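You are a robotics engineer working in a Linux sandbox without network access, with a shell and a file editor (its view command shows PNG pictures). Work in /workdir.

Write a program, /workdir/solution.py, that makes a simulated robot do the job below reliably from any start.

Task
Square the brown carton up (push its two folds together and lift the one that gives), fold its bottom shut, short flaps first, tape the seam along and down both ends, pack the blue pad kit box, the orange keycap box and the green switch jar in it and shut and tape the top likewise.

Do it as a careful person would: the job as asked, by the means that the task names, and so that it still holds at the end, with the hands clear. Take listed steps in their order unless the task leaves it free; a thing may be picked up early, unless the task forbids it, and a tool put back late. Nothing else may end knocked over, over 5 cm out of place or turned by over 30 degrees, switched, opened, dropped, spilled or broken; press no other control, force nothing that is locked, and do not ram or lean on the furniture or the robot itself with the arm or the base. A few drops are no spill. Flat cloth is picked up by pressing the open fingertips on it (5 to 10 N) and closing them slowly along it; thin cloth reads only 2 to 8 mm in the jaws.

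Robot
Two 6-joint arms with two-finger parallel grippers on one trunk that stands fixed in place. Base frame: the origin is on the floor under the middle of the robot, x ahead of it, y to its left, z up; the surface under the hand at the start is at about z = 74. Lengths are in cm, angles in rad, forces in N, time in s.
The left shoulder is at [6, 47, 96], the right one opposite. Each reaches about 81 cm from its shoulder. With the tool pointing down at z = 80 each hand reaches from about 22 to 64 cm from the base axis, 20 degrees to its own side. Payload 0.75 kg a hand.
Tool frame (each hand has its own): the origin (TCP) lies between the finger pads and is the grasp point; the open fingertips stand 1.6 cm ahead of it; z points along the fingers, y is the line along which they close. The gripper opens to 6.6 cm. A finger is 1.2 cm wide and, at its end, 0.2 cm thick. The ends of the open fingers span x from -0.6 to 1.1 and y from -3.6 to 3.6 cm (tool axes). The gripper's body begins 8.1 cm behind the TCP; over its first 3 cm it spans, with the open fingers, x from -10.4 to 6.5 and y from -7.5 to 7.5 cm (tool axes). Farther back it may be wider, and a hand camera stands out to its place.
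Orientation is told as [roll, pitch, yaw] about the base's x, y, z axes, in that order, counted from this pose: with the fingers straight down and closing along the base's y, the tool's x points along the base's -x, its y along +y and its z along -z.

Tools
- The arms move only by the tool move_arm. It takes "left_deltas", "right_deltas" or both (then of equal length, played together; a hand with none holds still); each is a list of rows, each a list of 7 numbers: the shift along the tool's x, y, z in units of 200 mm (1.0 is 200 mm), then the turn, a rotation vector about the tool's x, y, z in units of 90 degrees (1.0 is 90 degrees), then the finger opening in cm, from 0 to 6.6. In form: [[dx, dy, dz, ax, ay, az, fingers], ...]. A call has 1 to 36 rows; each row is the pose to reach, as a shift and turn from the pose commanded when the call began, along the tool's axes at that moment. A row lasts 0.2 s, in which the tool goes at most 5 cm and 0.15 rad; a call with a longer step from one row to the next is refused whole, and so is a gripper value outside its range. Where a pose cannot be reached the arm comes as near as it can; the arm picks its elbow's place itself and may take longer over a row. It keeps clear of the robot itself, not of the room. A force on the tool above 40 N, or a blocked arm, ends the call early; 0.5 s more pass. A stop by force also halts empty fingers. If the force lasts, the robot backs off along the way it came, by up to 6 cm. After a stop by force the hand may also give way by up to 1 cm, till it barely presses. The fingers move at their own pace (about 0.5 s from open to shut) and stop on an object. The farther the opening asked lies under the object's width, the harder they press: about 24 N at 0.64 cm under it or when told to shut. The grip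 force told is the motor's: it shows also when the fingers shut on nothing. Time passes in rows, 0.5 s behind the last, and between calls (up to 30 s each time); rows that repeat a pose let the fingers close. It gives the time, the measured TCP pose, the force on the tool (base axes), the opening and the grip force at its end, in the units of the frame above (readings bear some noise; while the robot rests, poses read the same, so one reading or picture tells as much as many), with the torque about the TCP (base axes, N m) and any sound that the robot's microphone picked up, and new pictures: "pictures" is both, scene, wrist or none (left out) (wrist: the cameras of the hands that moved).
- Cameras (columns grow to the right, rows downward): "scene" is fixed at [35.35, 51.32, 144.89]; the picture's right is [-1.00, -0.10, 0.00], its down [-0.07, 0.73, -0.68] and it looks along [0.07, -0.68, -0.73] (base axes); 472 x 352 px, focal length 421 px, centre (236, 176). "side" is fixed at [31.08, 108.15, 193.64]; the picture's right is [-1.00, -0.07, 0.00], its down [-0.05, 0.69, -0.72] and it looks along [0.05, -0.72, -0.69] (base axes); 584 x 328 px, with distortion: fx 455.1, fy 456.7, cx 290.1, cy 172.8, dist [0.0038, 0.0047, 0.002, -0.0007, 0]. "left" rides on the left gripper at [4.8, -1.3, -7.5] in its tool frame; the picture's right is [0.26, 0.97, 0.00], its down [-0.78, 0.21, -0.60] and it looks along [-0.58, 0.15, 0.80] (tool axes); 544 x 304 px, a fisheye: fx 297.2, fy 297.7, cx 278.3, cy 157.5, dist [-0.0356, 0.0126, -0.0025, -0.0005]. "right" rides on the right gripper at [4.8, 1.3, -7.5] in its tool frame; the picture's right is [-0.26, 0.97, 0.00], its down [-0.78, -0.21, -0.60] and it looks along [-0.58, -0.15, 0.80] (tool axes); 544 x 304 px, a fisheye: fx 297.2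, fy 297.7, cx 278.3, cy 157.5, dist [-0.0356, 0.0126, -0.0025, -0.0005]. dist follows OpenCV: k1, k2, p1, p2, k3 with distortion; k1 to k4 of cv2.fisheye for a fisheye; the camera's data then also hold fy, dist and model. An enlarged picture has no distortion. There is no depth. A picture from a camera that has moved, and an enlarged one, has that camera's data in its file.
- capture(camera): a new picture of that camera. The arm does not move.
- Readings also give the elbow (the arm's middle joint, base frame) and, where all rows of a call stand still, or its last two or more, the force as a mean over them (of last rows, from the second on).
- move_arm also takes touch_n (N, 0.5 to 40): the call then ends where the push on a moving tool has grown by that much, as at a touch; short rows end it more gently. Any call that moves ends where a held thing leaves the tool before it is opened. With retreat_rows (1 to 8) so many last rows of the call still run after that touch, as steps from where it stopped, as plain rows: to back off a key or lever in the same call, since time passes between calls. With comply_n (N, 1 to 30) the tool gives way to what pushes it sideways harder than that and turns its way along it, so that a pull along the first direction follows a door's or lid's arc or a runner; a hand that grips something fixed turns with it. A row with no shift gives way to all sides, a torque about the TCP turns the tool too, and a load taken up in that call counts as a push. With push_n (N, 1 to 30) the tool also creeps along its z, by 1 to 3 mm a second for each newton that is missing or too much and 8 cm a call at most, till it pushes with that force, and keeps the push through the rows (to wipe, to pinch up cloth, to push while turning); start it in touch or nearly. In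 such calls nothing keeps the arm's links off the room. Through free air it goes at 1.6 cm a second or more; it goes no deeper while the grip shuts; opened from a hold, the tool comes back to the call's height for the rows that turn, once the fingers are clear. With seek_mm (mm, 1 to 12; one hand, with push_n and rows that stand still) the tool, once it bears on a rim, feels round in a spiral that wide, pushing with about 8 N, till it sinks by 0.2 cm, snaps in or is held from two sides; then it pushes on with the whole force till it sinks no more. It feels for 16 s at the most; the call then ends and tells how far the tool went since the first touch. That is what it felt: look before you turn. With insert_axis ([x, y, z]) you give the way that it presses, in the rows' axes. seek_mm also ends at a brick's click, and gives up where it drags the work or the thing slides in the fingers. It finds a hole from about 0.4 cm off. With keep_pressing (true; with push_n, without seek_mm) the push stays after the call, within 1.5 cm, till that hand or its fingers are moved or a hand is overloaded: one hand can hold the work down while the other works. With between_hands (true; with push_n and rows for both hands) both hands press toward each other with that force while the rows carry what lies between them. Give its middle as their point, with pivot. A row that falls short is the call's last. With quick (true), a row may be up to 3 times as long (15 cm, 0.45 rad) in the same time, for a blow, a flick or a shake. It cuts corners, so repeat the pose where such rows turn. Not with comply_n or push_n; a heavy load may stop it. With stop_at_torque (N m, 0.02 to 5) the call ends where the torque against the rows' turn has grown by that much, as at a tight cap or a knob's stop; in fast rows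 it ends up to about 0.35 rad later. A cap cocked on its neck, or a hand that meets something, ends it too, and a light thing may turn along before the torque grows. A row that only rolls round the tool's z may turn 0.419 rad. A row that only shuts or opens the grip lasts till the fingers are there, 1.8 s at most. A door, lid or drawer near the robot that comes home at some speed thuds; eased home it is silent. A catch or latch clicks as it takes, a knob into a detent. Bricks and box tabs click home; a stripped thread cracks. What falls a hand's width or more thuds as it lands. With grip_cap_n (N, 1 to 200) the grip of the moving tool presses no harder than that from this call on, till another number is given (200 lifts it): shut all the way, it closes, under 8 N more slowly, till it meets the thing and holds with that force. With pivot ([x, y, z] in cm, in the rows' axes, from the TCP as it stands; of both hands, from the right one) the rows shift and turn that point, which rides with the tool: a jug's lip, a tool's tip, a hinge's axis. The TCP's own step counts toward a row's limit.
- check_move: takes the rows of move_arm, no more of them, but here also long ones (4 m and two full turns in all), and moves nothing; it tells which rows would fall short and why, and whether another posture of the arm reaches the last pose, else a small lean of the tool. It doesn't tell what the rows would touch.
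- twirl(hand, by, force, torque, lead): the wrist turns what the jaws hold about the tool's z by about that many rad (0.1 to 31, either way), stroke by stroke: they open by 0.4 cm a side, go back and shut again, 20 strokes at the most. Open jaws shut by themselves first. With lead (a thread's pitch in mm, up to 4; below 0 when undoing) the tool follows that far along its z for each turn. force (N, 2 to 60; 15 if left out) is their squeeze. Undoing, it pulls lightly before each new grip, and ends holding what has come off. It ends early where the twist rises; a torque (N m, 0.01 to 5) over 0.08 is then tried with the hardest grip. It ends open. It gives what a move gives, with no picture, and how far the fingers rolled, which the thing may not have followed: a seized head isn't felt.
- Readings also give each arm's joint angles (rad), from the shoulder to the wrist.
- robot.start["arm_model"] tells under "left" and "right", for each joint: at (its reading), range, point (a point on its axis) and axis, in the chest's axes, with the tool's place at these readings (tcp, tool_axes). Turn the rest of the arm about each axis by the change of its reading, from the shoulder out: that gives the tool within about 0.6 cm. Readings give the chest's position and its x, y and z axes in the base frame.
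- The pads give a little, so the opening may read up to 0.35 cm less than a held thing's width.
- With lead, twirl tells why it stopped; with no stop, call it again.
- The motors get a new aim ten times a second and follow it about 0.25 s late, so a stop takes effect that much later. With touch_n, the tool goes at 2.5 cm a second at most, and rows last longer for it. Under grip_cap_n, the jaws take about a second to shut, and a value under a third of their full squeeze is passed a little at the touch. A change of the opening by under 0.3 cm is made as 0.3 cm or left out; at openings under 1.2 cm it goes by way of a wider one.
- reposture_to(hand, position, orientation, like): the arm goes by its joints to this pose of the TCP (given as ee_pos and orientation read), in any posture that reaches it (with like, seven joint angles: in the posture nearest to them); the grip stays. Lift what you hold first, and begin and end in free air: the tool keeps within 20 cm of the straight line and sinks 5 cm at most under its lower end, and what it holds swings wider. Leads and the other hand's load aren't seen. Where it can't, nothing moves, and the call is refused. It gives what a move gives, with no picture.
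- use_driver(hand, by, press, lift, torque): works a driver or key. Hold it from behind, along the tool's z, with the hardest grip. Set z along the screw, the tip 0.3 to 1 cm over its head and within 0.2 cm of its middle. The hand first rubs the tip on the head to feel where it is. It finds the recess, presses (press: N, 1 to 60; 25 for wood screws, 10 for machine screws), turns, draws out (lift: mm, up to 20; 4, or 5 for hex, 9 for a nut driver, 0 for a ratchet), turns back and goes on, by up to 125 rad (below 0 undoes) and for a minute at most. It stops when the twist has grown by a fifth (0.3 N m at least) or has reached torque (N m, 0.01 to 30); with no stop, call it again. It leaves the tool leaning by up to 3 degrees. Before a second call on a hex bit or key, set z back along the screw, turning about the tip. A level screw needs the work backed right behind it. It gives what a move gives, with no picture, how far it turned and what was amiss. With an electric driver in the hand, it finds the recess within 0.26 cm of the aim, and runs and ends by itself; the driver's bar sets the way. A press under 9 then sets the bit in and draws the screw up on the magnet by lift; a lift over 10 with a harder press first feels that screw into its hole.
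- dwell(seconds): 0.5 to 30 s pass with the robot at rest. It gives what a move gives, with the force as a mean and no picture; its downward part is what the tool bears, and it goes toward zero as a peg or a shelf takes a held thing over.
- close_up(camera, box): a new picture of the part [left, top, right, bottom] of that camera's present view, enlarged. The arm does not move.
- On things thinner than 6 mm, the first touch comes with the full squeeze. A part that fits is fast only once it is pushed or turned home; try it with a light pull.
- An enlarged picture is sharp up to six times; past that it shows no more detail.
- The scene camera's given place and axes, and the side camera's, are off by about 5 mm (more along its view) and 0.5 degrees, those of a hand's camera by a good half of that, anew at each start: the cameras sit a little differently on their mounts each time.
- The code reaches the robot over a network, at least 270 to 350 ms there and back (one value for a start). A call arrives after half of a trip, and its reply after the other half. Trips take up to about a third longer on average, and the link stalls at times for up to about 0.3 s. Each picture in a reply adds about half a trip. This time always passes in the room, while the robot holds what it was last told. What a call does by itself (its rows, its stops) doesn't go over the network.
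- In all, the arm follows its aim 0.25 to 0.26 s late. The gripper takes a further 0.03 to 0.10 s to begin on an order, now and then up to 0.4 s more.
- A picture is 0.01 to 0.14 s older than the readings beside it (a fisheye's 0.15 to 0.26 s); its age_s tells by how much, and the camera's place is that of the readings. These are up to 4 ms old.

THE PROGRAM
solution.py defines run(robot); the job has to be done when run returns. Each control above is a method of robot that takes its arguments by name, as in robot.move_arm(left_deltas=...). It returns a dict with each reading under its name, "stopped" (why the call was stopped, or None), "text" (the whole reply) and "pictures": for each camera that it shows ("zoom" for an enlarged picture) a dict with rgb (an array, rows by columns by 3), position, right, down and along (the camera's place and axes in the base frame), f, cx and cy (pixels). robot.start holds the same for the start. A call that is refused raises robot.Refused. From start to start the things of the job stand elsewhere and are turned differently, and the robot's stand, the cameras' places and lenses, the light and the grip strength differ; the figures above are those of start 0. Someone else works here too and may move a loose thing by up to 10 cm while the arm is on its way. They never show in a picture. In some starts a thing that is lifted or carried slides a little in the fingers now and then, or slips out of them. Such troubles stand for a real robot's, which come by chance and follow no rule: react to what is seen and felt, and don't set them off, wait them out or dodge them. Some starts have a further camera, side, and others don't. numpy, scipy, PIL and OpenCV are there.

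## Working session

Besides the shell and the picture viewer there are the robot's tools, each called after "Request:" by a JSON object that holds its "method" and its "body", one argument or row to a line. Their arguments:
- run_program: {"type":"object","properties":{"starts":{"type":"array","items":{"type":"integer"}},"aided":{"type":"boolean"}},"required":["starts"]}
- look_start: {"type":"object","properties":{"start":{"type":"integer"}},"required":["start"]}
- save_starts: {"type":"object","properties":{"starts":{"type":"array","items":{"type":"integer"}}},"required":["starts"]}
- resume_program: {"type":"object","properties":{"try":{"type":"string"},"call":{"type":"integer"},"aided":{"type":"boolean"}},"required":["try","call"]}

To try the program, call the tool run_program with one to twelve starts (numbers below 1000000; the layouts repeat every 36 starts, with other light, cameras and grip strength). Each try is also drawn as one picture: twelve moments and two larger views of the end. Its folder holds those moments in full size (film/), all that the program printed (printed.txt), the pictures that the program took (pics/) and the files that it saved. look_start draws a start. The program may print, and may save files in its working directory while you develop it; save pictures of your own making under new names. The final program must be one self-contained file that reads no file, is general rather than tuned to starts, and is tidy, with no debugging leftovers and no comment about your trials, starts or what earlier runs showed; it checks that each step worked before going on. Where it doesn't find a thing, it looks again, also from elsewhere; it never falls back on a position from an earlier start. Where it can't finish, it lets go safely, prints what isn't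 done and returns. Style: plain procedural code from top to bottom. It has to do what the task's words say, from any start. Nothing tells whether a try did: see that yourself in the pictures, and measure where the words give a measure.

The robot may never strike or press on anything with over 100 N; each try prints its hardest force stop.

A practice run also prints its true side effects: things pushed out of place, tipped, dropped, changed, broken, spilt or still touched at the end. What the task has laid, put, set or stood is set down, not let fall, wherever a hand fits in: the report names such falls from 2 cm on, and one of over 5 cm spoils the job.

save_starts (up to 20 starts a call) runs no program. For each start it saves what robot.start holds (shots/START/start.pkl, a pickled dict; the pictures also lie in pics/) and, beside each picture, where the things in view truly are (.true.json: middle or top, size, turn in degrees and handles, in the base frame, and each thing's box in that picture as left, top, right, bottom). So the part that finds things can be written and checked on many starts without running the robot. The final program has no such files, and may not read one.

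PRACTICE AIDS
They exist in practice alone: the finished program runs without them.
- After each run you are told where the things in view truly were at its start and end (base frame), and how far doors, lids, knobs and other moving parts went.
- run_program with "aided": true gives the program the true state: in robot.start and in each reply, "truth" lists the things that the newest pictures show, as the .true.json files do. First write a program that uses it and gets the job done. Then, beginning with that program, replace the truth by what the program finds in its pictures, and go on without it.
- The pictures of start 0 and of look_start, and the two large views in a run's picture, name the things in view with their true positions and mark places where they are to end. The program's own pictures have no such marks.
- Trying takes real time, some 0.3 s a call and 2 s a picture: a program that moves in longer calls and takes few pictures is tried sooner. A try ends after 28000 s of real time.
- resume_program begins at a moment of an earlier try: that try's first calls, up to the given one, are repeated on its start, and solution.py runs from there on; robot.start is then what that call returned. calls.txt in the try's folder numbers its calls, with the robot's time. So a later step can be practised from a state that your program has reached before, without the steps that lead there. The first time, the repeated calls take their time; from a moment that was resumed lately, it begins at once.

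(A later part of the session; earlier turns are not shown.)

```bash
cd /workdir && ls && wc -l src/*.py && cat src/a_motion.py
```

```text
__pycache__
build.py
calib.py
dev.py
dry.py
last.sh
lg.sh
lib.py
mont.py
pics
rect.py
runs
scan.py
search.py
search2.py
search3.py
shots
solution.py
src
start0
t1.py
topview.py
v
  277 src/a_motion.py
  131 src/b_truth.py
  678 src/c_job.py
   55 src/d_main.py
   61 src/devhead.py
   21 src/t_probe.py
   18 src/t_x.py
 1241 total
import cv2
import numpy as np
from scipy.optimize import least_squares
from scipy.spatial.transform import Rotation as Rot

TABLE = 74.0
OPEN = 6.6
HANDS = ('left', 'right')
SIDE = {'left': 1, 'right': -1}
UP = np.array([0.0, 0.0, 1.0])
DOWN_AXES = np.diag([-1.0, 1.0, -1.0])
LAG = np.array([0.0045, 0.007, 0.008, 0.003, 0.002, 0.002])
LOW = np.array([-3.05, -1.815, 0.035, -3.05, 0.0, -3.05])
HIGH = np.array([3.05, 1.22, 3.1, 3.05, 2.2, 3.05])
REACH = 58.5
HAND_HULL = np.array([(x, y, z) for x in (-6, -11.3) for y in (-2.2, 2.2) for z in (-9.5, -13.8)]
                     + [(x, y, z) for x in (-2, 2) for y in (-7.5, 7.5) for z in (-8.1, -11.3)]
                     + [(6.3, y, z) for y in (-2, 2) for z in (-7.3, -9.4)] + [(0, 0, 1.6)])
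S = {}


class Failed(Exception):
    """A step that could not be done."""


# ---------------------------------------------------------------- geometry

def vec(*a):
    return np.array(a, float)


def unit(v):
    v = np.asarray(v, float)
    return v / np.linalg.norm(v)


def at(p, z):
    return vec(p[0], p[1], z)


def sin(deg):
    return np.sin(np.radians(deg))


def cos(deg):
    return np.cos(np.radians(deg))


def tan(deg):
    return np.tan(np.radians(deg))


def way(deg):
    return vec(cos(deg), sin(deg), 0)


def heading(v):
    return np.degrees(np.arctan2(v[1], v[0]))


def wrap(deg, period=360):
    return (deg + period / 2) % period - period / 2


def turn(axis, deg):
    return Rot.from_rotvec(unit(axis) * np.radians(deg)).as_matrix()


def axes(z, x):
    z = unit(z)
    y = unit(np.cross(z, x))
    return np.column_stack([np.cross(y, z), y, z])


def tip(p, r, g=None, y=0.0):
    """The way point that puts the fingers' end, y across from their middle, at p."""
    return p - r @ vec(0.4, y, 1.6), r, g


def blend(a, b, t):
    return a[0] + t * (b[0] - a[0]), a[1] @ Rot.from_rotvec(t * Rot.from_matrix(a[1].T @ b[1]).as_rotvec()).as_matrix()


def gap(a, b):
    return np.linalg.norm(a[0] - b[0]), Rot.from_matrix(a[1].T @ b[1]).magnitude()


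# ---------------------------------------------------------------- arms

def shoulder(hand):
    return vec(6, 47 * SIDE[hand], 96)


def forward(hand, q):
    """The tool's pose at these angles of waist, shoulder, elbow, forearm, wrist and tool."""
    base = Rot.from_euler('Z', -SIDE[hand] * q[0])
    fore = base * Rot.from_euler('Y', q[1] + q[2] - np.pi / 2)
    m = (fore * Rot.from_euler('XYX', [-SIDE[hand] * q[3], q[4], -SIDE[hand] * q[5]])).as_matrix()
    upper = (base * Rot.from_euler('Y', q[1] + 0.196)).apply(vec(0, 0, 30.58))
    return shoulder(hand) + upper + fore.apply(vec(30, 0, 0)) + 20 * m[:, 0], np.column_stack([-m[:, 2], m[:, 1], m[:, 0]])


def stretch(hand, p, r):
    return np.linalg.norm(p - 20 * r[:, 2] - shoulder(hand))


def joints(hand, p, r):
    w = p - 20 * r[:, 2] - shoulder(hand)
    az = np.arctan2(w[1], w[0])
    a, b = 30.58, 30.0
    d = min(np.linalg.norm(w), a + b - 1e-3)
    lean = np.pi / 2 - np.arcsin(unit(w)[2]) - np.arccos((a * a + d * d - b * b) / (2 * a * d))
    bend = np.pi - np.arccos((a * a + b * b - d * d) / (2 * a * b))
    fore = Rot.from_euler('ZY', [az, lean + bend - np.pi / 2]).as_matrix()
    q = Rot.from_matrix(fore.T @ np.column_stack([r[:, 2], r[:, 1], -r[:, 0]])).as_euler('XYX')
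    return vec(-SIDE[hand] * az, lean - 0.196, bend + 0.196, -SIDE[hand] * q[0], q[1], -SIDE[hand] * q[2])


def reachable(hand, p, r, margin=0.1):
    q, hull = joints(hand, p, r), p + HAND_HULL @ r.T
    off_platform = np.all((hull[:, 0] > 21) | (hull[:, 2] > 85))
    return bool(stretch(hand, p, r) <= REACH and off_platform and np.all((q > LOW + margin) & (q < HIGH - margin)))


def within_reach(hand, p, r):
    """The pose, leant toward the arm's shoulder as far as it has to be."""
    axis = np.cross(UP, shoulder(hand) - p)
    return next((p, turn(axis, lean) @ r) for lean in range(0, 41, 2) if stretch(hand, p, turn(axis, lean) @ r) < REACH or lean == 40)


def pose(hand):
    reply = S['reply']
    return vec(*reply[hand + '_ee_pos']), Rot.from_euler('xyz', reply[hand + '_orientation']).as_matrix() @ DOWN_AXES


def opening(hand):
    return S['reply'][hand + '_opening']


def lead(hand, p, r):
    """The command that brings the soft arm to this pose: each joint is led by the lag of its friction."""
    q = joints(hand, p, r)
    S['sense'][hand] = np.clip(S['sense'][hand] + (q - joints(hand, *S['aim'][hand])) / 0.003, -1, 1)
    S['aim'][hand] = (p, r)
    a, b = forward(hand, q), forward(hand, q + LAG * S['sense'][hand] + S['bias'][hand])
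    S['cmd'][hand] = (p + b[0] - a[0], b[1] @ a[1].T @ r)
    return S['cmd'][hand]


def move(left=None, right=None, step=3.0, spin=0.11, **options):
    """Plays way points (position, axes, opening; None keeps a value) in step; tells why it stopped, if it did."""
    paths = {h: p if isinstance(p, list) else [p] for h, p in zip(HANDS, (left, right)) if p is not None}
    rows = {h: [] for h in paths}
    last = {h: (*S['aim'][h], S['grip'][h]) for h in paths}
    for i in range(max(map(len, paths.values()))):
        goal = {}
        for h, path in paths.items():
            point = (*path[min(i, len(path) - 1)], None)
            goal[h] = tuple(last[h][k] if point[k] is None else point[k] for k in range(3))
        gaps = np.max([gap(last[h], goal[h]) for h in paths], axis=0)
        n = int(max(1, np.ceil(gaps[0] / step - 1e-6), np.ceil(gaps[1] / spin - 1e-6)))
        for h in paths:
            rows[h] += [(*blend(last[h], goal[h], k / n), goal[h][2]) for k in range(1, n + 1)]
        last = goal
    for i in range(0, max(map(len, rows.values())), 36):
        deltas = {h + '_deltas': [] for h in paths}
        for h in paths:
            p0, r0 = S['cmd'][h]
            for p, r, S['grip'][h] in rows[h][i:i + 36]:
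                p, r = lead(h, p, r)
                row = np.r_[r0.T @ (p - p0) / 20, Rot.from_matrix(r0.T @ r).as_rotvec() / (np.pi / 2), S['grip'][h]]
                deltas[h + '_deltas'].append(row.tolist())
        reply = S['reply'] = S['robot'].move_arm(**deltas, **options)
        if reply['stopped'] or 'out of reach' in reply['text']:
            for h in paths:
                S['aim'][h], S['sense'][h] = pose(h), np.zeros(6)
                lead(h, *pose(h))
            return reply['stopped'] or 'out of reach'
    return None


def shifted(hand, by, g=None):
    p, r = S['aim'][hand]
    return p + by, r, g


def fingers(g, hands, **options):
    move(**{h: [(None, None, g)] * 2 for h in hands}, **options)


def wait(seconds):
    while seconds > 0:
        S['reply'] = S['robot'].dwell(seconds=float(np.clip(seconds, 0.5, 30)))
        seconds -= 30


def swing(hand, p, r, g=None):
    """A path through free air on which the joints turn evenly."""
    a, b = joints(hand, *S['aim'][hand]), joints(hand, p, r)
    return [(*forward(hand, a + t * (b - a)), g) for t in np.linspace(0, 1, 7)[1:]]


def travel(**goals):
    return move(**{h: swing(h, *goal) for h, goal in goals.items()}, step=4, spin=0.13)


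def reposture(hand, p, r):
    """Goes by the joints; afterwards the commanded pose is known exactly."""
    q = joints(hand, p, r)
    try:
        S['reply'] = S['robot'].reposture_to(hand=hand, position=p.tolist(), like=np.insert(q, 2, 0).tolist(),
                                             orientation=Rot.from_matrix(r @ DOWN_AXES).as_euler('xyz').tolist())
    except S['robot'].Refused:
        p, r = pose(hand)
    S['cmd'][hand] = S['aim'][hand] = (p, r)
    S['sense'][hand] = np.zeros(6)


def settle(hands=HANDS):
    """In free air: trims each arm's sag until it rests where it is aimed."""
    for _ in range(3):
        off = [h for h in hands if gap(pose(h), S['aim'][h])[0] > 0.15]
        if not off:
            return
        for h in off:
            miss = np.clip(joints(h, *S['aim'][h]) - joints(h, *pose(h)), -0.015, 0.015) * vec(1, 1, 1, 0, 1, 0)
            back = miss * S['sense'][h] < 0
            S['bias'][h] = np.clip(S['bias'][h] + np.where(back, 0.5, 0.9) * miss, -0.04, 0.04)
            S['sense'][h] = np.where(back & (abs(miss) > 0.002), np.sign(miss), S['sense'][h])
        move(**{h: (None, None) for h in off})


def held_up(hand):
    """How far the hand is kept above its aim."""
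    return pose(hand)[0][2] - S['aim'][hand][0][2]


def bear_down(hands, press, most=3.5):
    """Lowers the hands in small steps until they no longer follow and are kept up by press; tells whether they are."""
    lag = dict.fromkeys(hands, 0.5)
    for _ in range(int(most / 0.25)):
        before = {h: pose(h)[0][2] for h in hands if held_up(h) - lag[h] < press}
        if not before or move(**{h: shifted(h, -0.25 * UP) for h in before}):
            return True
        lag.update({h: held_up(h) for h in before if before[h] - pose(h)[0][2] > 0.13})
    return False


def go_clear(**goals):
    """Lifts the hands above everything on the table and takes them, open, to these poses."""
    low = {h: within_reach(h, at(S['aim'][h][0], 104), S['aim'][h][1]) for h in goals if S['aim'][h][0][2] < 103}
    if low:
        move(**low)
    travel(**{h: (*goal, OPEN) for h, goal in goals.items()})
    for h in goals:
        reposture(h, *goals[h])


def rest(*hands):
    go_clear(**{h: (vec(27, 30 * SIDE[h] - 3, 108), axes(-UP, way(150 * SIDE[h]))) for h in hands})


def look_pose(hand, eye, target):
    """The pose that has the hand's camera at eye, with the target between its open fingers."""
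    place, lens = S['mount'][hand]
    r = axes(target - eye, -UP) @ axes(lens[:, 2] - 0.14 * lens[:, 1], vec(1, 0, 0)).T
    return eye - r @ place, r


def begin(robot):
    S.update(robot=robot, reply=robot.start, cmd={}, aim={}, grip={}, sense={}, bias=dict.fromkeys(HANDS, vec(0, -0.002, -0.006, 0, 0, 0)), mount={})
    for h in HANDS:
        (p, r), picture = pose(h), robot.start['pictures'][h]
        S['mount'][h] = (r.T @ (picture['position'] - p), r.T @ np.column_stack([picture[k] for k in ('right', 'down', 'along')]))
    for h in HANDS:
        S['grip'][h] = float(np.clip(opening(h), 0, OPEN))
        reposture(h, pose(h)[0], DOWN_AXES)
```

```bash
cd /workdir && cat src/c_job.py
```

```text
# ---------------------------------------------------------------- the things

LENGTH, WIDTH, WALL, FLAP, BOARD = 22.0, 15.0, 10.1, 7.7, 0.35
ITEMS = {'blue pad kit box': (13.0, 5.4, 3.8), 'orange keycap box': (12.0, 4.8, 2.6), 'green switch jar': (5.0, 5.0, 4.5)}
PACK_PITCH = 16
PACK_LEANS = [(PACK_PITCH, 0)]
ANY_LEANS = [(pitch, tilt) for tilt in (0, 8, -8, 14, -14) for pitch in (0, 10, -10, 20, -20, 30, -30, 40, -40)]
GUN_GRIP, GUN_ROLL, GUN_ROLLER, GUN_STOP = vec(-5.3, -1.75, 0), vec(3.55, 0.9, 0), vec(14.1, -5.0, 0), 28.0


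def work_place(end):
    """Where the carton stands while that end is shut: its middle, its seam's direction and the height of its top."""
    x = max(35, min(S['edge'] + 7.5, 36), S['edge'] + 5.5)
    f = way(-14 - 1.7 * (x - 35))
    if end == 'bottom':
        return vec(x, -6 + 0.5 * (x - 35), TABLE), f, TABLE + FLAP + WALL + BOARD
    return vec(x, -2.5, TABLE), f, TABLE + WALL + 2 * BOARD + 0.1


def look_at(c, height):
    """Both hands' cameras look down at a place from either side."""
    eyes = {h: vec(np.clip(c[0] - 20, 14, 24), SIDE[h] * max(SIDE[h] * c[1] + 19, 8), TABLE + 42) for h in HANDS}
    go_clear(**{h: look_pose(h, eyes[h], at(c, TABLE + height)) for h in HANDS})
    return snap('left', 'right', 'scene')


# ---------------------------------------------------------------- the three things to pack

def item_grasp(name, p, along, leans=PACK_LEANS):
    """The most natural pose of the left hand that takes the thing across its width."""
    length, width, height = ITEMS[name]
    natural = heading(shoulder('left') - p)
    ways = [heading(along), heading(along) + 180] if length > width else natural + np.arange(0, 360, 30)
    for pitch, tilt in leans:
        for az in sorted(ways, key=lambda a: abs(wrap(a - natural))):
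            r = turn(way(az), tilt) @ axes(-UP - tan(pitch) * way(az), way(az))
            depth, ahead = (2.3, 1.3) if length > width else (1.8, 0.2)
            tcp = tip(at(p, TABLE + max(height - depth, 0.7)) - ahead * pitch / PACK_PITCH * way(az), r)[0]
            if reachable('left', tcp, r) and reachable('left', tcp + 8 * UP, r):
                return tcp, r
    return None


def holding(name):
    return -0.7 < opening('left') - ITEMS[name][1] < 0.4


def take_item(name, leans):
    """Looks again and again on the way down, grips the thing and lifts it; gives the grasp, or None if it has to be tried anew."""
    p, along = S['items'][name]
    tcp, r = item_grasp(name, p, along, leans)
    go_clear(left=within_reach('left', at(tcp, 99), r))
    for height, slack in ((None, 5), (8, 3), (3.4, 1.3)):
        if height:
            move(left=(tcp + height * UP, r))
            settle(['left'])
        seen = find_item(name, snap('left'), f'item_{name.split()[0]}_{height}')
        grasp = seen and np.linalg.norm(seen[0] - p) < slack and item_grasp(name, *seen, leans)
        if not grasp or height and gap(grasp, (tcp, r))[1] > 0.7:
            log('moved', name, height, p, seen)  #dev
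            return None
        (p, along), (tcp, r) = seen, grasp
    move(left=[(tcp + 3.2 * UP, r), (tcp, r)], step=1.2)
    if held_up('left') < 1:
        fingers(0, ['left'], grip_cap_n=12)
        move(left=(tcp + 1.5 * UP, r), step=1)
    st('took ' + name, ['left'])  #dev
    if holding(name):
        return tcp, r
    move(left=(tcp + 0.3 * UP, r) if opening('left') < 6 else (None, None))
    fingers(OPEN, ['left'], grip_cap_n=200)
    return None


def outline(c, u, a0, a1, b0, b1):
    n = np.cross(UP, u)
    return np.array([(c + a * u + b * n)[:2] for a, b in ((a0, b0), (a1, b0), (a1, b1), (a0, b1))])


def item_outline(name, p, along, more=0.0):
    a, b = ITEMS[name][0] / 2, ITEMS[name][1] / 2 + more
    return outline(p, along, -a, a, -b, b)


def clearance(shapes):
    """A map, two cells to the cm, of the distance from these outlines (below zero inside them)."""
    free = np.ones((200, 300), np.uint8)
    for shape in shapes:
        cv2.fillConvexPoly(free, cv2.convexHull(np.round((shape + (0, 75))[:, ::-1] * 2).astype(np.int32)), 0)
    return (cv2.distanceTransform(free, cv2.DIST_L2, 5) - cv2.distanceTransform(1 - free, cv2.DIST_L2, 5)) / 2


def least(field, shape):
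    t = np.linspace(0, 1, 8)[:, None, None]
    cells = np.round((shape * t + np.roll(shape, 1, 0) * (1 - t) + (0, 75)).reshape(-1, 2) * 2).astype(int)
    return field[np.clip(cells[:, 0], 0, 199), np.clip(cells[:, 1], 0, 299)].min()


def work_room(c, u, goal):
    """The outlines that the carton and the hands will sweep."""
    right = way(-90)
    zones = [np.vstack([outline(c, u, -11.5, 26.5, -13, 13), outline(goal, right, -11.5, 26.5, -13, 13)]),
             outline(goal, right, -17, 26, -13.5, 13.5), outline(goal, right, -26.5, 0, -6.5, 0.5)]
    for place, f, _ in map(work_place, ('bottom', 'top')):
        zones += [outline(place, f, -15, 19, -10, 10), outline(place, f, -3.5, 3.5, 0, 23)]
    return zones + [outline(place, f, -17, 17, 0, 17.5)]


def better_spot(name, zones, carton):
    """A free spot for a thing that is in the way or cannot be packed from where it lies; None if it may stay."""
    needed, (p, along) = clearance(zones), S['items'][name]
    now = least(needed, item_outline(name, p, along)) if item_grasp(name, p, along) else -99
    if now > -0.5:
        return None
    taken = clearance([item_outline(n, *place, 0.5) for n, place in S['items'].items() if n != name] + clutter() + [carton])
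    spots = []
    for x in np.arange(24, 60, 1.0):
        for y in np.arange(8, 44, 1.0):
            for az in (0, 45, 90, 135):
                q = vec(x, y, TABLE)
                room = least(taken, item_outline(name, q, way(az), 1.0))
                if room > 1:
                    free = least(needed, item_outline(name, q, way(az)))
                    far = max(np.linalg.norm((q - shoulder('left'))[:2]) - 53, 0)
                    spots.append((min(free, 2) + 0.5 * min(room, 2.5) - 0.3 * far - 0.02 * np.linalg.norm(q - p), free, q, way(az)))
    spots.sort(key=lambda s: -s[0])
    spot = next((s for s in spots if item_grasp(name, s[2], s[3])), None)
    log('aside', name, p, round(now, 1), spot and spot[1:])  #dev
    return spot[2:] if spot and spot[1] > now + 1 else None


def set_aside(name, spot, direction):
    grasp = item_grasp(name, *S['items'][name], ANY_LEANS) and take_item(name, ANY_LEANS)
    if grasp:
        (p, along), (tcp, r) = S['items'][name], grasp
        turns = [turn(UP, heading(direction) - heading(along) + k) for k in range(0, 360, 180 if ITEMS[name][0] > ITEMS[name][1] else 30)]
        ends = [(spot + m @ (tcp - p), m @ r) for m in turns]
        move(left=(tcp + 7 * UP, r), step=2)
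        tcp, r = min(ends, key=lambda e: abs(joints('left', *e)[5]) + 10 * (not reachable('left', e[0] + 8 * UP, e[1])))
        travel(left=(tcp + 7 * UP, r))
        move(left=(tcp + 2.5 * UP, r), step=2)
        settle(['left'])
        move(left=(tcp - 0.2 * UP, r), step=1)
        fingers(OPEN, ['left'], grip_cap_n=200)
        move(left=(tcp + 10 * UP, r))
        S['items'][name] = (spot, direction)
    look_for_item(name)


def clear_room(zones, carton):
    """Sets aside the things that lie in these zones or too far off to be packed from where they are."""
    for name in list(S['items']) * 4:
        spot = better_spot(name, zones, carton)
        if spot:
            set_aside(name, *spot)


def put_in(name, grasp, c, f):
    """Lowers the thing across the carton onto its floor, the hand leaning so that it clears the walls; tells whether it was held till there."""
    l, (tcp, r) = np.cross(UP, f), grasp
    length, width, height = ITEMS[name]
    end = {'blue pad kit box': -1, 'orange keycap box': 1}.get(name, 0)
    inside = r.T @ (S['items'][name][0] - tcp)
    m = turn(l, -17 * end) @ axes(-UP - tan(PACK_PITCH) * l, l)
    foot = at(c, TABLE + 2 * BOARD) + (end * (4 + width / 2) * f + width / 2 * sin(17) * UP if end else -2 * l - BOARD * UP)

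    def carry(height):
        return within_reach('left', foot + height * UP - m @ inside, m)

    move(left=[(tcp + 8 * UP, r), within_reach('left', at(tcp, 98), r)])
    if holding(name):
        travel(left=carry(20))
    held = holding(name)
    if held:
        move(left=carry(16), step=1.5)
        settle(['left'])
        move(left=[carry(h) for h in (10, 5, 1.5)], step=1.5)
        st('in', ['left'])  #dev
        move(left=carry(-0.2), step=0.6)
        st('down', ['left'])  #dev
        fingers(min(OPEN, width + 1.2), ['left'], grip_cap_n=200)
        move(left=[shifted('left', 3 * UP - end * f), carry(10), carry(19)], step=2)
        dump('packed_' + name.split()[0], snap('left'))  #dev
        log('  ', {k[:4]: (np.array([f, l, UP]) @ (vec(*t['centre']) - c), round(wrap(t['yaw'] - heading(l), 180))) for k, t in things(('left', 'scene')).items() if k in ITEMS})  #dev
    fingers(OPEN, ['left'], grip_cap_n=200)
    return held


def pack(name, place):
    for _ in range(5):
        c, f, _ = find_standing(*place, 'spread')
        look_for_item(name)
        spot = better_spot(name, [outline(c, f, -17, 17, -17, 16)], outline(c, f, -12, 12, -12, 12))
        if spot:
            set_aside(name, *spot)
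        grasp = item_grasp(name, *S['items'][name]) and take_item(name, PACK_LEANS)
        if grasp and put_in(name, grasp, c, f):
            del S['items'][name]
            return
    raise Failed(f'the {name} is not packed')


# ---------------------------------------------------------------- squaring the carton

def squaring_place(gun, nose):
    """Where the flat carton has to lie so that the right hand, leaning at its fold, keeps off the tape gun."""
    roll, handle = (gun + turn(UP, heading(nose)) @ p for p in (GUN_ROLL, vec(-10, -0.75, 0)))
    x = max(np.clip(roll[0] - 5.5, 37, 39), S['edge'] + 9)
    return vec(x, max(-9, roll[1] + (38 if roll[0] > 40 else 46), min(handle[1] + 42, -2)), TABLE)


def drag(c, u, goal):
    """Slides the flat carton under the fingertips of both hands until it lies square before the robot at goal."""
    spots = {'left': vec(-7, -8, 0), 'right': vec(20, -5, 0)}
    hands = {}
    for h in HANDS:
        out = at(c + turn(UP, heading(u)) @ spots[h] - shoulder(h), 0)
        lean = np.clip(3 * (np.linalg.norm(out) - 50), 0, 24)
        hands[h] = axes(tan(lean) * unit(out) - UP, SIDE[h] * np.cross(out, UP))
    yaw = wrap(-90 - heading(u))

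    def touch(t, z):
        return {h: tip(at(c + t * (goal - c) + turn(UP, heading(u) + t * yaw) @ spots[h], z[h]), hands[h], 0) for h in HANDS}

    travel(**touch(0, dict.fromkeys(HANDS, TABLE + 7)))
    settle()
    move(**touch(0, dict.fromkeys(HANDS, TABLE + 2.3)), step=0.8)
    bear_down(HANDS, 0.35)
    st('press')  #dev
    z = {h: (S['aim'][h][0] + hands[h] @ vec(0.4, 0, 1.6))[2] for h in HANDS}
    path = [touch(t, z) for t in (0.25, 0.5, 0.75, 1)]
    move(**{h: [p[h] for p in path] for h in HANDS}, step=1)
    move(**{h: shifted(h, 8 * UP) for h in HANDS})


def square(c, u, angle, fork):
    """The left hand stops the left fold; the right pushes the right fold against it, lifts it and bends it past square."""
    n = np.cross(UP, u)
    left_fold, hinge = c - 3 * n - LENGTH / 2 * u, c - 3 * n + LENGTH / 2 * u
    lift = dict.fromkeys(HANDS, 0.0)

    def stop(push, height=0.0, lean=32):
        return tip(left_fold + push * u + (height + lift['left']) * UP, axes(tan(lean) * u - UP, -n), 0)

    def fold(deg, push, press):
        return hinge + ((WIDTH - press) * cos(deg) - push) * u + (BOARD + (WIDTH - press) * sin(deg) + lift['right']) * UP

    def forked(p):
        r = axes(-tan(29) * u - UP, -n)
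        return tip(p, r, fork, np.sign(r[2, 1]) * (fork / 2 + 0.2))

    def edge(out, height=0.0):
        return forked(fold(0, -out, 0) + (height + fork / 2 + 0.2 - BOARD) * UP)

    def astride(deg, push=0.0, press=0.0, g=4.5):
        r = axes(-tan(35) * u - UP, -n)
        below = g * sin(35) - BOARD
        return tip(fold(deg, push, press) + (BOARD + below * max(tan(deg - 90), 0)) * u - below * UP, r, g, -np.sign(r[2, 1]) * g / 2)

    if angle < 12:
        travel(left=stop(-2, 7), right=edge(2, 7))
        settle()
        move(left=stop(-2, 1.6), right=edge(2, 1.6), step=0.8)
        bear_down(HANDS, 0.42)
        table = {h: pose(h)[0][2] for h in HANDS}
        lift.update(left=table['left'] - stop(0)[0][2], right=table['right'] - edge(0)[0][2])
        log('lift', np.round(list(lift.values()), 2).tolist())  #dev
        low = dict.fromkeys(HANDS, 0.15)
        move(left=stop(-2, 0.8), right=edge(2, 0.8))
        for out in (1.9, 1.6, 1.2, 0.8, 0.3, -0.3):
            move(left=stop(-out, low['left']), right=edge(out, low['right']), step=0.5)
            for h in HANDS:
                hover = pose(h)[0][2] - table[h]
                low[h] += 0.15 if hover < 0.03 and out > 0.5 else min(0.14 - hover, 0)
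        stopped = move(left=[stop(p, low['left'] - 0.1) for p in (0.7, 1.1, 1.4, 1.7)], step=0.3,
                       right=[edge(-0.9, low['right']), edge(-1.3, 1.7), edge(-1.9, 1.7), edge(-2.5, 1.7)])
        steps = [(14, 2.2), (22, 1.7), (35, 1.0), (50, 0.5), (70, 0.3)]
        stopped = stopped or move(left=[stop(min(p, 1.5), -0.2, np.clip(a - 10, 32, 43)) for a, p in steps],
                                  right=[forked(fold(a, p, a / 200)) for a, p in steps], step=0.7)
        st('70'); note('70')  #dev
        steps = [(78, 0.3, 0, 1.8), (84, 0.3, 0, 2.7), (88, 0.2, 0, 3.6), (90, 0.1, 0, 4.5)]
    else:
        travel(left=stop(-2, 7), right=astride(angle, -6, -4))
        settle()
        move(left=stop(-2, 1.6), right=astride(angle, -5, -0.8), step=0.8)
        bear_down(['left'], 0.42)
        lift['left'] = pose('left')[0][2] - stop(0)[0][2]
        stopped = move(left=stop(0, -0.15), right=astride(angle, 0, -0.8), step=0.8)
        steps = [(a, 0.3, -0.6) for a in np.linspace(angle, 90, 6)[1:]]
    stopped = stopped or move(left=[stop(0.3, -0.2, np.clip(s[0] - 10, 32, 43)) for s in steps], right=[astride(*s) for s in steps], step=0.6)
    st('90', ['right']); note('90')  #dev
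    if stopped or not bear_down(['right'], 0.5, 2.5):
        if S['aim']['right'][0][2] > TABLE + 12:
            move(right=[astride(a) for a in (80, 65, 50, 35)], step=1)
        move(left=shifted('left', -2 * u + 2 * UP), right=shifted('right', 4 * u + UP, 4.5), step=1)
        return
    press = astride(90)[0][2] - S['aim']['right'][0][2]
    st('pressed', ['right']); log('press', round(press, 2))  #dev
    move(right=astride(95, 0, press), step=0.7)
    move(left=[stop(-6, 3, 43), stop(-16, 18, 43)])
    move(right=[astride(a, 0, press - 0.4 * (a > 115)) for a in range(100, 137, 4)], step=0.8)
    st('136', ['right']); note('136')  #dev
    wait(4)
    move(right=[astride(a, 0, press - 0.8) for a in range(130, 89, -5)], step=0.6)
    st('back', ['right']); note('back')  #dev
    move(right=[shifted('right', u + 1.5 * UP), shifted('right', 3 * u + 5 * UP)], step=0.8)


def stand_up(c, u, angle):
    """Takes the lying tube by its upper wall and stands it bottom up on the work place."""
< truncated lines 313-359 >
...SIDE[hand] * f
    x = -f if long else SIDE[hand] * np.cross(UP, f)
    hinge = at(c, top - BOARD * (1 if long else 2)) - (WIDTH if long else LENGTH) / 2 * inward
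    along, out = sin(angle) * inward + cos(angle) * UP, sin(angle) * UP - cos(angle) * inward
    for more in range(0, 21, 2):
        r = axes(tan(lean) * inward - tan(back + more) * x - UP, x)
        p = tip(hinge + radius * along + BOARD * out + rise * UP, r, g, -np.sign(r[:, 1] @ inward) * g / 2)
        if stretch(hand, *p[:2]) < REACH:
            break
    return p, along


def both(step):
    return step if isinstance(step, dict) else dict.fromkeys(HANDS, step)


def flap_moves(place, steps, step=1.0):
    return move(**{h: [flap_pose(h, *place, *both(s)[h])[0] for s in steps] for h in both(steps[0])}, step=step)


def flap_approach(place, first):
    travel(**{h: flap_pose(h, *place, *s, 4)[0] for h, s in both(first).items()})
    flap_moves(place, [first], 1.5)
    settle()


def flap_push(place, steps):
    """Pushes flaps through these steps, making up for what each arm trails; tells whether they went freely."""
    trail = {h: np.zeros(3) for h in HANDS}
    for step in map(both, steps):
        goals = {h: flap_pose(h, *place, *s) for h, s in step.items()}
        stopped = move(**{h: (p - trail[h], r, g) for h, ((p, r, g), _) in goals.items()}, step=0.7)
        flap_note(step, place); zoom(str([s[0] for s in step.values()][0]), at(place[0], place[2] + 2), 17) if DEV.get('flaps') else None  #dev
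        if stopped or any(opening(h) > s[2] + 0.8 or held_up(h) > 3.5 for h, s in step.items()):
            return False
        for h, ((p, _, _), along) in goals.items():
            miss = trail[h] + 0.8 * (pose(h)[0] - p)
            miss -= (miss @ along) * along * (step[h][0] < 100)
            trail[h] = miss * min(1, 2.6 / max(np.linalg.norm(miss), 1e-6))
    return True


def flap_leave():
    move(**{h: (*pose(h), 4.5) for h in HANDS}, step=1.5)
    move(**{h: within_reach(h, at(pose(h)[0], 103), pose(h)[1]) for h in HANDS}, step=1.5)


SHORT_STEPS = [(-24, 5, 5, 8, 24), (5, 5, 4.4, 14, 24), (20, 5, 4.4, 17, 23), (36, 5, 4.4, 21, 20), (54, 5, 4.4, 26, 15),
               (72, 5, 4.4, 29, 10), (90, 5, 4.4, 30, 7), (98, 4.8, 2.6, 27, 6), (108, 4.6, 0, 22, 6), (122, 4.5, 0, 15, 5),
               (133, 4.4, 0, 11, 5), (142, 4.3, 0, 7, 5), (149, 4.3, 0, 5, 5), (155, 4.3, 0, 4, 5)]
LONG_STEPS = [(-22, 4.8, 4.8, 28, 0), (5, 4.8, 4.2, 30, 0), (18, 4.8, 4.2, 33, 0), (31, 4.8, 4.2, 38, 0), (45, 4.8, 4.2, 45, 0),
              (62, 4.8, 3.6, 51, 0), (78, 4.8, 2.6, 50, 0), (93, 4.8, 1.6, 46, 0)]
LONG_RELEASE = [(70, 5, 1.6, 44, 0), (45, 5.2, 1.6, 42, 0), (30, 5.5, 1.6, 42, 0, 5)]


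def fold_shorts(c, f, top, now, most):
    """Folds the short flaps in and creases them, bent past flat, so that they stay down."""
    place = (c, f, top, False)
    steps = [{h: max((t for t in SHORT_STEPS if t[0] <= min(s[0], most[h]))) for h in HANDS} for s in SHORT_STEPS if s[0] > min(now - 35, 60)]
    flap_approach(place, steps[0])
    if not flap_push(place, steps[1:] + steps[-1:]):
        return flap_leave()
    flap_moves(place, [(120, 4.3, 0, 14, 5), (90, 4.5, 0, 14, 8), (60, 5, 0, 14, 14), (60, 5, 0, 14, 26, 8)], 1.5)


def fold_longs(c, f, top):
    """Folds and creases both long flaps at once."""
    place = (c, f, top, True)
    flap_approach(place, LONG_STEPS[0])
    if not flap_push(place, LONG_STEPS[1:] + LONG_STEPS[-1:]):
        return flap_leave()
    flap_moves(place, LONG_RELEASE, 1.5)


def fold_longs_in_turn(c, f, top):
    """The left hand, astride its long flap, keeps the near short flap down while the right folds the other; then it folds its own."""
    place = (c - 5 * f, f, top, True)
    flap_approach(place, {'left': (-50, 7.5, OPEN, 12, 5), 'right': (-55, 5.2, 4.8, 28, 0)})
    astride = (0, -1.4, 5.8, 10, 5)
    steps = [{'left': (-55, 5, OPEN, 12, 5), 'right': (-35, 5, 4.8, 28, 0)}, {'left': (-65, 2.3, OPEN, 12, 5), 'right': LONG_STEPS[0]},
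             {'left': astride, 'right': (-12, 4.8, 4.2, 28, 0)}] + [{'left': astride, 'right': s} for s in LONG_STEPS[1:-1] + [(94, 4, 0, 42, 0)]]
    if not flap_push(place, steps):
        return flap_leave()
    flap_moves(place, [{'left': s} for s in ((-70, 2, OPEN, 12, 5), (-45, 5.5, OPEN, 15, 5), (-38, 5, 4.8, 28, 0))], 1.5)
    if not flap_push(place, [{'left': s} for s in [(-15, 4.8, 4.2, 28, 0)] + LONG_STEPS[1:] + LONG_STEPS[-1:]]):
        return flap_leave()
    flap_moves(place, LONG_RELEASE, 1.5)


def spread_longs(c, f, top):
    """Hooks the long flaps from inside and bends them outward to make room for the hand."""
    def hooks(angle, radius, rise=0.0):
        poses = {h: flap_pose(h, c, f, top, True, angle, radius, -OPEN, 8, 8, rise)[0] for h in HANDS}
        return {h: (p, r, OPEN) for h, (p, r, _) in poses.items()}

    travel(**hooks(24, 5, 6))
    move(**hooks(24, 5), step=1.5)
    settle()
    path = [hooks(*s) for s in ((0, 4.8), (-25, 4.8), (-50, 4.8), (-78, 4.8))]
    move(**{h: [p[h] for p in path] for h in HANDS}, step=1)
    st('spread'); note('spread')  #dev
    path = [hooks(*s) for s in ((-50, 5), (-20, 5.5), (-20, 5.5, 8))]
    move(**{h: [p[h] for p in path] for h in HANDS}, step=1.5)


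# ---------------------------------------------------------------- taping

def gun_path(c, nose):
    """From the lying gun's handle up to where it hangs in the fingers, swung nose down against the hand."""
    tcp = at(c, TABLE + 2.9) + turn(UP, heading(nose)) @ GUN_GRIP
    options = sorted(((yaw, roll) for yaw in range(-6, 7, 2) for roll in range(-6, 7, 2)), key=np.linalg.norm)
    for yaw, roll in options:
        r = turn(UP, yaw) @ turn(nose, roll) @ axes(-UP, nose)
        path = [(at(tcp + 5 * (a / 62) ** 2 * nose, TABLE + 20.85 * sin(a + 8)), r) for a in (0, 15, 30, 45, 62)]
        path.append((path[-1][0] + 4 * UP, r))
        rolls = [joints('right', *p)[5] for p in path + [(tcp + 9 * UP, r)]]
        if np.ptp(rolls) < 1 and np.abs(rolls).max() < HIGH[5] - 0.06:
            return path
    raise Failed('the tape gun is out of reach')


def gun_pose(c, f, top, a, h, lean):
    """The right hand's pose that has the roller a along the seam and h over it, the gun leaning toward the robot."""
    l = np.cross(UP, f)
    roller, gun = S['gun']
    r = turn(l, -lean) @ np.column_stack([-UP, f, -l]) @ gun.T
    return at(c, top + h) + a * f - r @ roller, r


def take_gun():
    c, nose = find_gun()
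    go_clear(right=look_pose('right', vec(c[0] - 16, c[1] + 3, TABLE + 36), c))
    dump('gun_high', snap('right'))  #dev
    path = gun_path(*find_gun())
    travel(right=(path[0][0] + 14 * UP, path[0][1], OPEN))
    for height in (10, 4):
        move(right=(path[0][0] + height * UP, path[0][1]))
        settle(['right'])
        dump(f'gun_{height}', snap('right'))  #dev
        path = gun_path(*find_gun())
    move(right=(*path[0], 5), step=1.5)
    fingers(0, ['right'], grip_cap_n=10)
    st('gun', ['right'])  #dev
    move(right=path[1:], step=1.5)
    fingers(0, ['right'], grip_cap_n=200)
    st('gun up', ['right']); dump('gun_up', snap('right'))  #dev
    gun = axes(vec(cos(GUN_STOP), 0, -sin(GUN_STOP)), vec(sin(GUN_STOP), 0, cos(GUN_STOP))).T
    S['gun'] = (gun @ (GUN_ROLLER - GUN_GRIP), gun)
    return path


def return_gun(path):
    travel(right=(path[-1][0] + 5 * UP, path[-1][1]))
    move(right=path[-1])
    fingers(0, ['right'], grip_cap_n=10)
    move(right=path[-2::-1], step=1.2)
    fingers(5, ['right'], grip_cap_n=200)
    move(right=shifted('right', 9 * UP))
    log(things(('right', 'side')).get('red tape gun'))  #dev


def hold_seam(c, f, top):
    """The left hand's open fingers press both long flaps shut near the robot."""
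    r = axes(tan(25) * f - UP, -f)
    spot = at(c, top) + max(-6.5, (S['edge'] + 1.5 - c[0]) / f[0]) * f
    travel(left=tip(spot + 9 * UP, r, OPEN))
    settle(['left'])
    move(left=[tip(spot + 5 * UP, r, OPEN), tip(spot + UP, r, OPEN), tip(spot - 0.6 * UP, r, 4)], step=1)
    move(left=tip(spot - 1.5 * UP, r, 4), step=0.5)


def roll(place, steps, step):
    return move(right=[gun_pose(*place, *s) for s in steps], step=step, spin=0.05)


def tape(c, f, top):
    """One strip: up the far wall, along the seam and down the near wall."""
    l, place = np.cross(UP, f), (c, f, top)
    p, r = gun_pose(*place, 15.5, 2.5, 18)
    move(right=shifted('right', 5 * UP))
    travel(right=(at(p - 26 * l - 3 * f, 106), r))
    move(right=[(p - 14 * l, r), (p, r)])
    settle(['right'])
    go_clear(left=look_pose('left', at(c, top + 14) + 2 * f + 32 * l, at(c, top + 3) + 10 * f))
    dump('held_side', snap('left', 'scene'))  #dev
    hold_seam(c, f, top)
    st('hold', ['left']); note('hold'); mark('hold')  #dev
    for _ in range(2):
        settle(['right'])
        dump('held_hover', snap('left'))  #dev
        sight_gun(*place)
        roll(place, [(15, 1.5, 18)], 1)
    gun_note('hover', c, f, top); mark('hover')  #dev
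    roll(place, [(15, -7.5, 12)], 2)
    roll(place, [(8.8, -7.5, 12)], 0.6)
    gun_note('wall', c, f, top); dump('held_wall', snap('left'))  #dev
    roll(place, [(8.8, -1, 12), (10, 0.6, 12), (10.3, 1.5, 12), (10, -0.8, 12), (8.5, -1.0, 10)], 0.25)
    gun_note('on', c, f, top)  #dev
    dump('held_on', snap('left'))  #dev
    sight_gun(*place, True)
    roll(place, [(2.5, -1.0, 10)], 0.5)
    gun_note('mid', c, f, top); dump('held_mid', snap('left')); mark('mid')  #dev
    side = axes(tan(10) * f - l - UP, -f)
    spot = at(c, top) + 2 * f + 6 * l
    move(left=[shifted('left', 3.5 * UP), tip(spot - 8 * f + 2 * l + 4 * UP, side), tip(spot + l + 3 * UP, side, 0),
               tip(spot + UP, side), tip(spot - 1.5 * UP + 0.5 * l, side)], step=1.5)
    roll(place, [(-10, -1.0, 10)], 0.5)
    gun_note('end', c, f, top)  #dev
    roll(place, [(-12.2, -1.0, 12), (-13.5, -0.6, 14)], 0.25)
    roll(place, [(-14.5, 0.5, 25), (-14.5, 0.5, 60), (-14, -1, 60)], 0.7)
    gun_note('tilt', c, f, top)  #dev
    roll(place, [(-11, -0.8, 60), (-8.6, 0.3, 60), (-8.6, 1.0, 60), (-8.6, -6.5, 60)], 0.25)
    gun_note('near', c, f, top)  #dev
    roll(place, [(-15, -5.5, 58), (-15.5, 0, 45), (-11, 6, 25), (-6, 6, 10)], 1)
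    move(left=shifted('left', 3 * l + 8 * UP))
    gun_note('off', c, f, top); mark('taped')  #dev
    p, r = gun_pose(*place, -2, 6, 10)
    move(right=[(p - 4 * l, r), (at(p - 26 * l + 12 * f, 108), r)])


def stand_ready(end):
    """Finds the open carton and sees that it stands on its work place."""
    goal, g, top = work_place(end)
    c, f = goal, g
    for last in (False, False, True):
        c, f, _ = find_standing(c, f, top, 'open')
        log('ready?', c - goal, round(heading(f) - heading(g)))  #dev
        if last or np.linalg.norm(c - goal) < 1.6 and abs(wrap(heading(f) - heading(g))) < 6:
            return c, f, top
        shift_carton(c, f, top, goal, g)
        c, f = goal, g


def close_end(end, c, f, top):
    """Shuts and tapes the carton's upper end; gives its place."""
    packed = end == 'top'
    most, least_rest = ({'left': 133, 'right': 149}, vec(70, 82)) if packed else (both(155), vec(86, 86))
    c, f, flaps = find_standing(c, f, top, 'spread') if packed else (c, f, np.zeros(4))
    for _ in range(3):
        fold_shorts(c, f, top, min(flaps[:2]), most)
        c, f, flaps = find_standing(c, f, top, 'shorts')
        note('shorts'); mark('shorts')  #dev
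        if all(flaps[:2] > least_rest):
            break
    need(min(flaps[:2]) > 65, f'the short {end} flaps are not folded')
    for attempt in range(3):
        (fold_longs_in_turn if (packed or attempt) and min(flaps[2:]) < 20 else fold_longs)(c, f, top)
        c, f, flaps = find_standing(c, f, top, 'longs')
        note('released'); mark('longs')  #dev
        if min(flaps[2:]) > 44:
            break
    need(min(flaps[2:]) > 38, f'the long {end} flaps are not folded')
    return tape_end(c, f, top)


def tape_end(c, f, top):
    rest('left')
    path = take_gun()
    tape(c, f, top)
    return_gun(path)
    l = np.cross(UP, f)
    go_clear(right=look_pose('right', at(c, top + 15) + 22 * f - 19 * l, at(c, top - 2) + 11 * f))
    dump('far_wall', snap('right'))  #dev
    c, f, flaps = find_standing(c, f, top, 'taped')
    note('closed', True, 14); mark('closed')  #dev
    need(min(flaps[2:]) > 80, 'tape')
    return c, f


def flip(c, f):
    """Takes the carton between the fingertips of both hands by its long walls and turns it over."""
    grip = FLAP + 2.8
    height = WALL + FLAP + BOARD - grip
    place, g, _ = work_place('top')
    place, g = place + vec(1, -0.5, 0), turn(UP, 3) @ g
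    via = vec(max(38, place[0]), -4, TABLE)

    def hands(p, z, f, out, roll):
        l = np.cross(UP, f)
        return {h: tip(at(p, TABLE + z) + SIDE[h] * (WIDTH / 2 + BOARD + out) * l, turn(l, roll + FLIP_ROLL[h]) @ axes(-SIDE[h] * l, -f), 2.2) for h in HANDS}

    def play(steps, step):
        path = [hands(*s) for s in steps]
        return move(**{h: [p[h] for p in path] for h in HANDS}, step=step, spin=0.09)

    travel(**hands(c, 22, f, 4, 0))
    play([(c, grip, f, 2.5, 0)], 2)
    settle()
    play([(c, grip, f, -1.2, 0)], 0.5)
    st('squeeze'); note('squeeze')  #dev
    play([(c, grip + 2, f, -1.2, 0)] + [(via, 18, way(-12), -1.2, a) for a in range(0, 181, 30)] + [(place, height + 4, g, -1.2, 180)], 1.5)
    st('turned'); note('turned')  #dev
    play([(place, height - 0.3, g, -1.2, 180)], 0.8)
    play([(place, height, g, 2.5, 180), (place, 24, g, 4, 180)], 2)


FLIP_ROLL = {'left': 10, 'right': 35}


def clutter():
    return [np.array([[0, 33], [99, 33], [99, 70], [0, 70]]), np.array([[0, -70], [S['edge'], -70], [S['edge'], 70], [0, 70]])]


def gun_truth(c, f, top):  #dev
    g = things().get('red tape gun'); l = np.cross(UP, f)  #dev
    F = np.column_stack([f, l, UP]); gc = F.T @ (vec(*g['centre']) - at(c, top)); d = F.T @ (vec(*g['handles'][0]) - vec(*g['centre']))  #dev
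    le = np.degrees(np.arctan2(-d[0], d[2])) - 10.6; side = np.degrees(np.arcsin(d[1] / 9.35))  #dev
    R = turn((1, 0, 0), -side) @ turn((0, 1, 0), -le) @ np.array([[0, 1, 0], [0, 0, -1], [-1, 0, 0.]])  #dev
    return le, side, gc + R @ GUN_ROLLER, F @ R, F  #dev
def sight_gun(c, f, top, loaded=False):  #dev
    le, side, ro, R, F = gun_truth(c, f, top); p, r = pose('right')  #dev
    log('   sight lean', round(le, 1), 'side', round(side, 1), 'roller', ro)  #dev
    if loaded: r = S['aim']['right'][1]; S['gun'] = (S['gun'][0] + r.T @ F[:, 1] * ro[1], r.T @ turn(f, -side) @ r @ S['gun'][1])  #dev
    else: S['gun'] = (r.T @ (at(c, top) + F @ ro - p), r.T @ R)  #dev
def gun_note(name, c, f, top, pic=False):  #dev
    st(name, ['right'])  #dev
    try: le, side, ro, R, F = gun_truth(c, f, top); log('   lean', round(le, 1), 'side', round(side, 1), 'roller', ro)  #dev
    except Exception: pass  #dev
    note(name, DEV.get('pics'), 20)  #dev
    if pic: shot(name, 'left')  #dev
```

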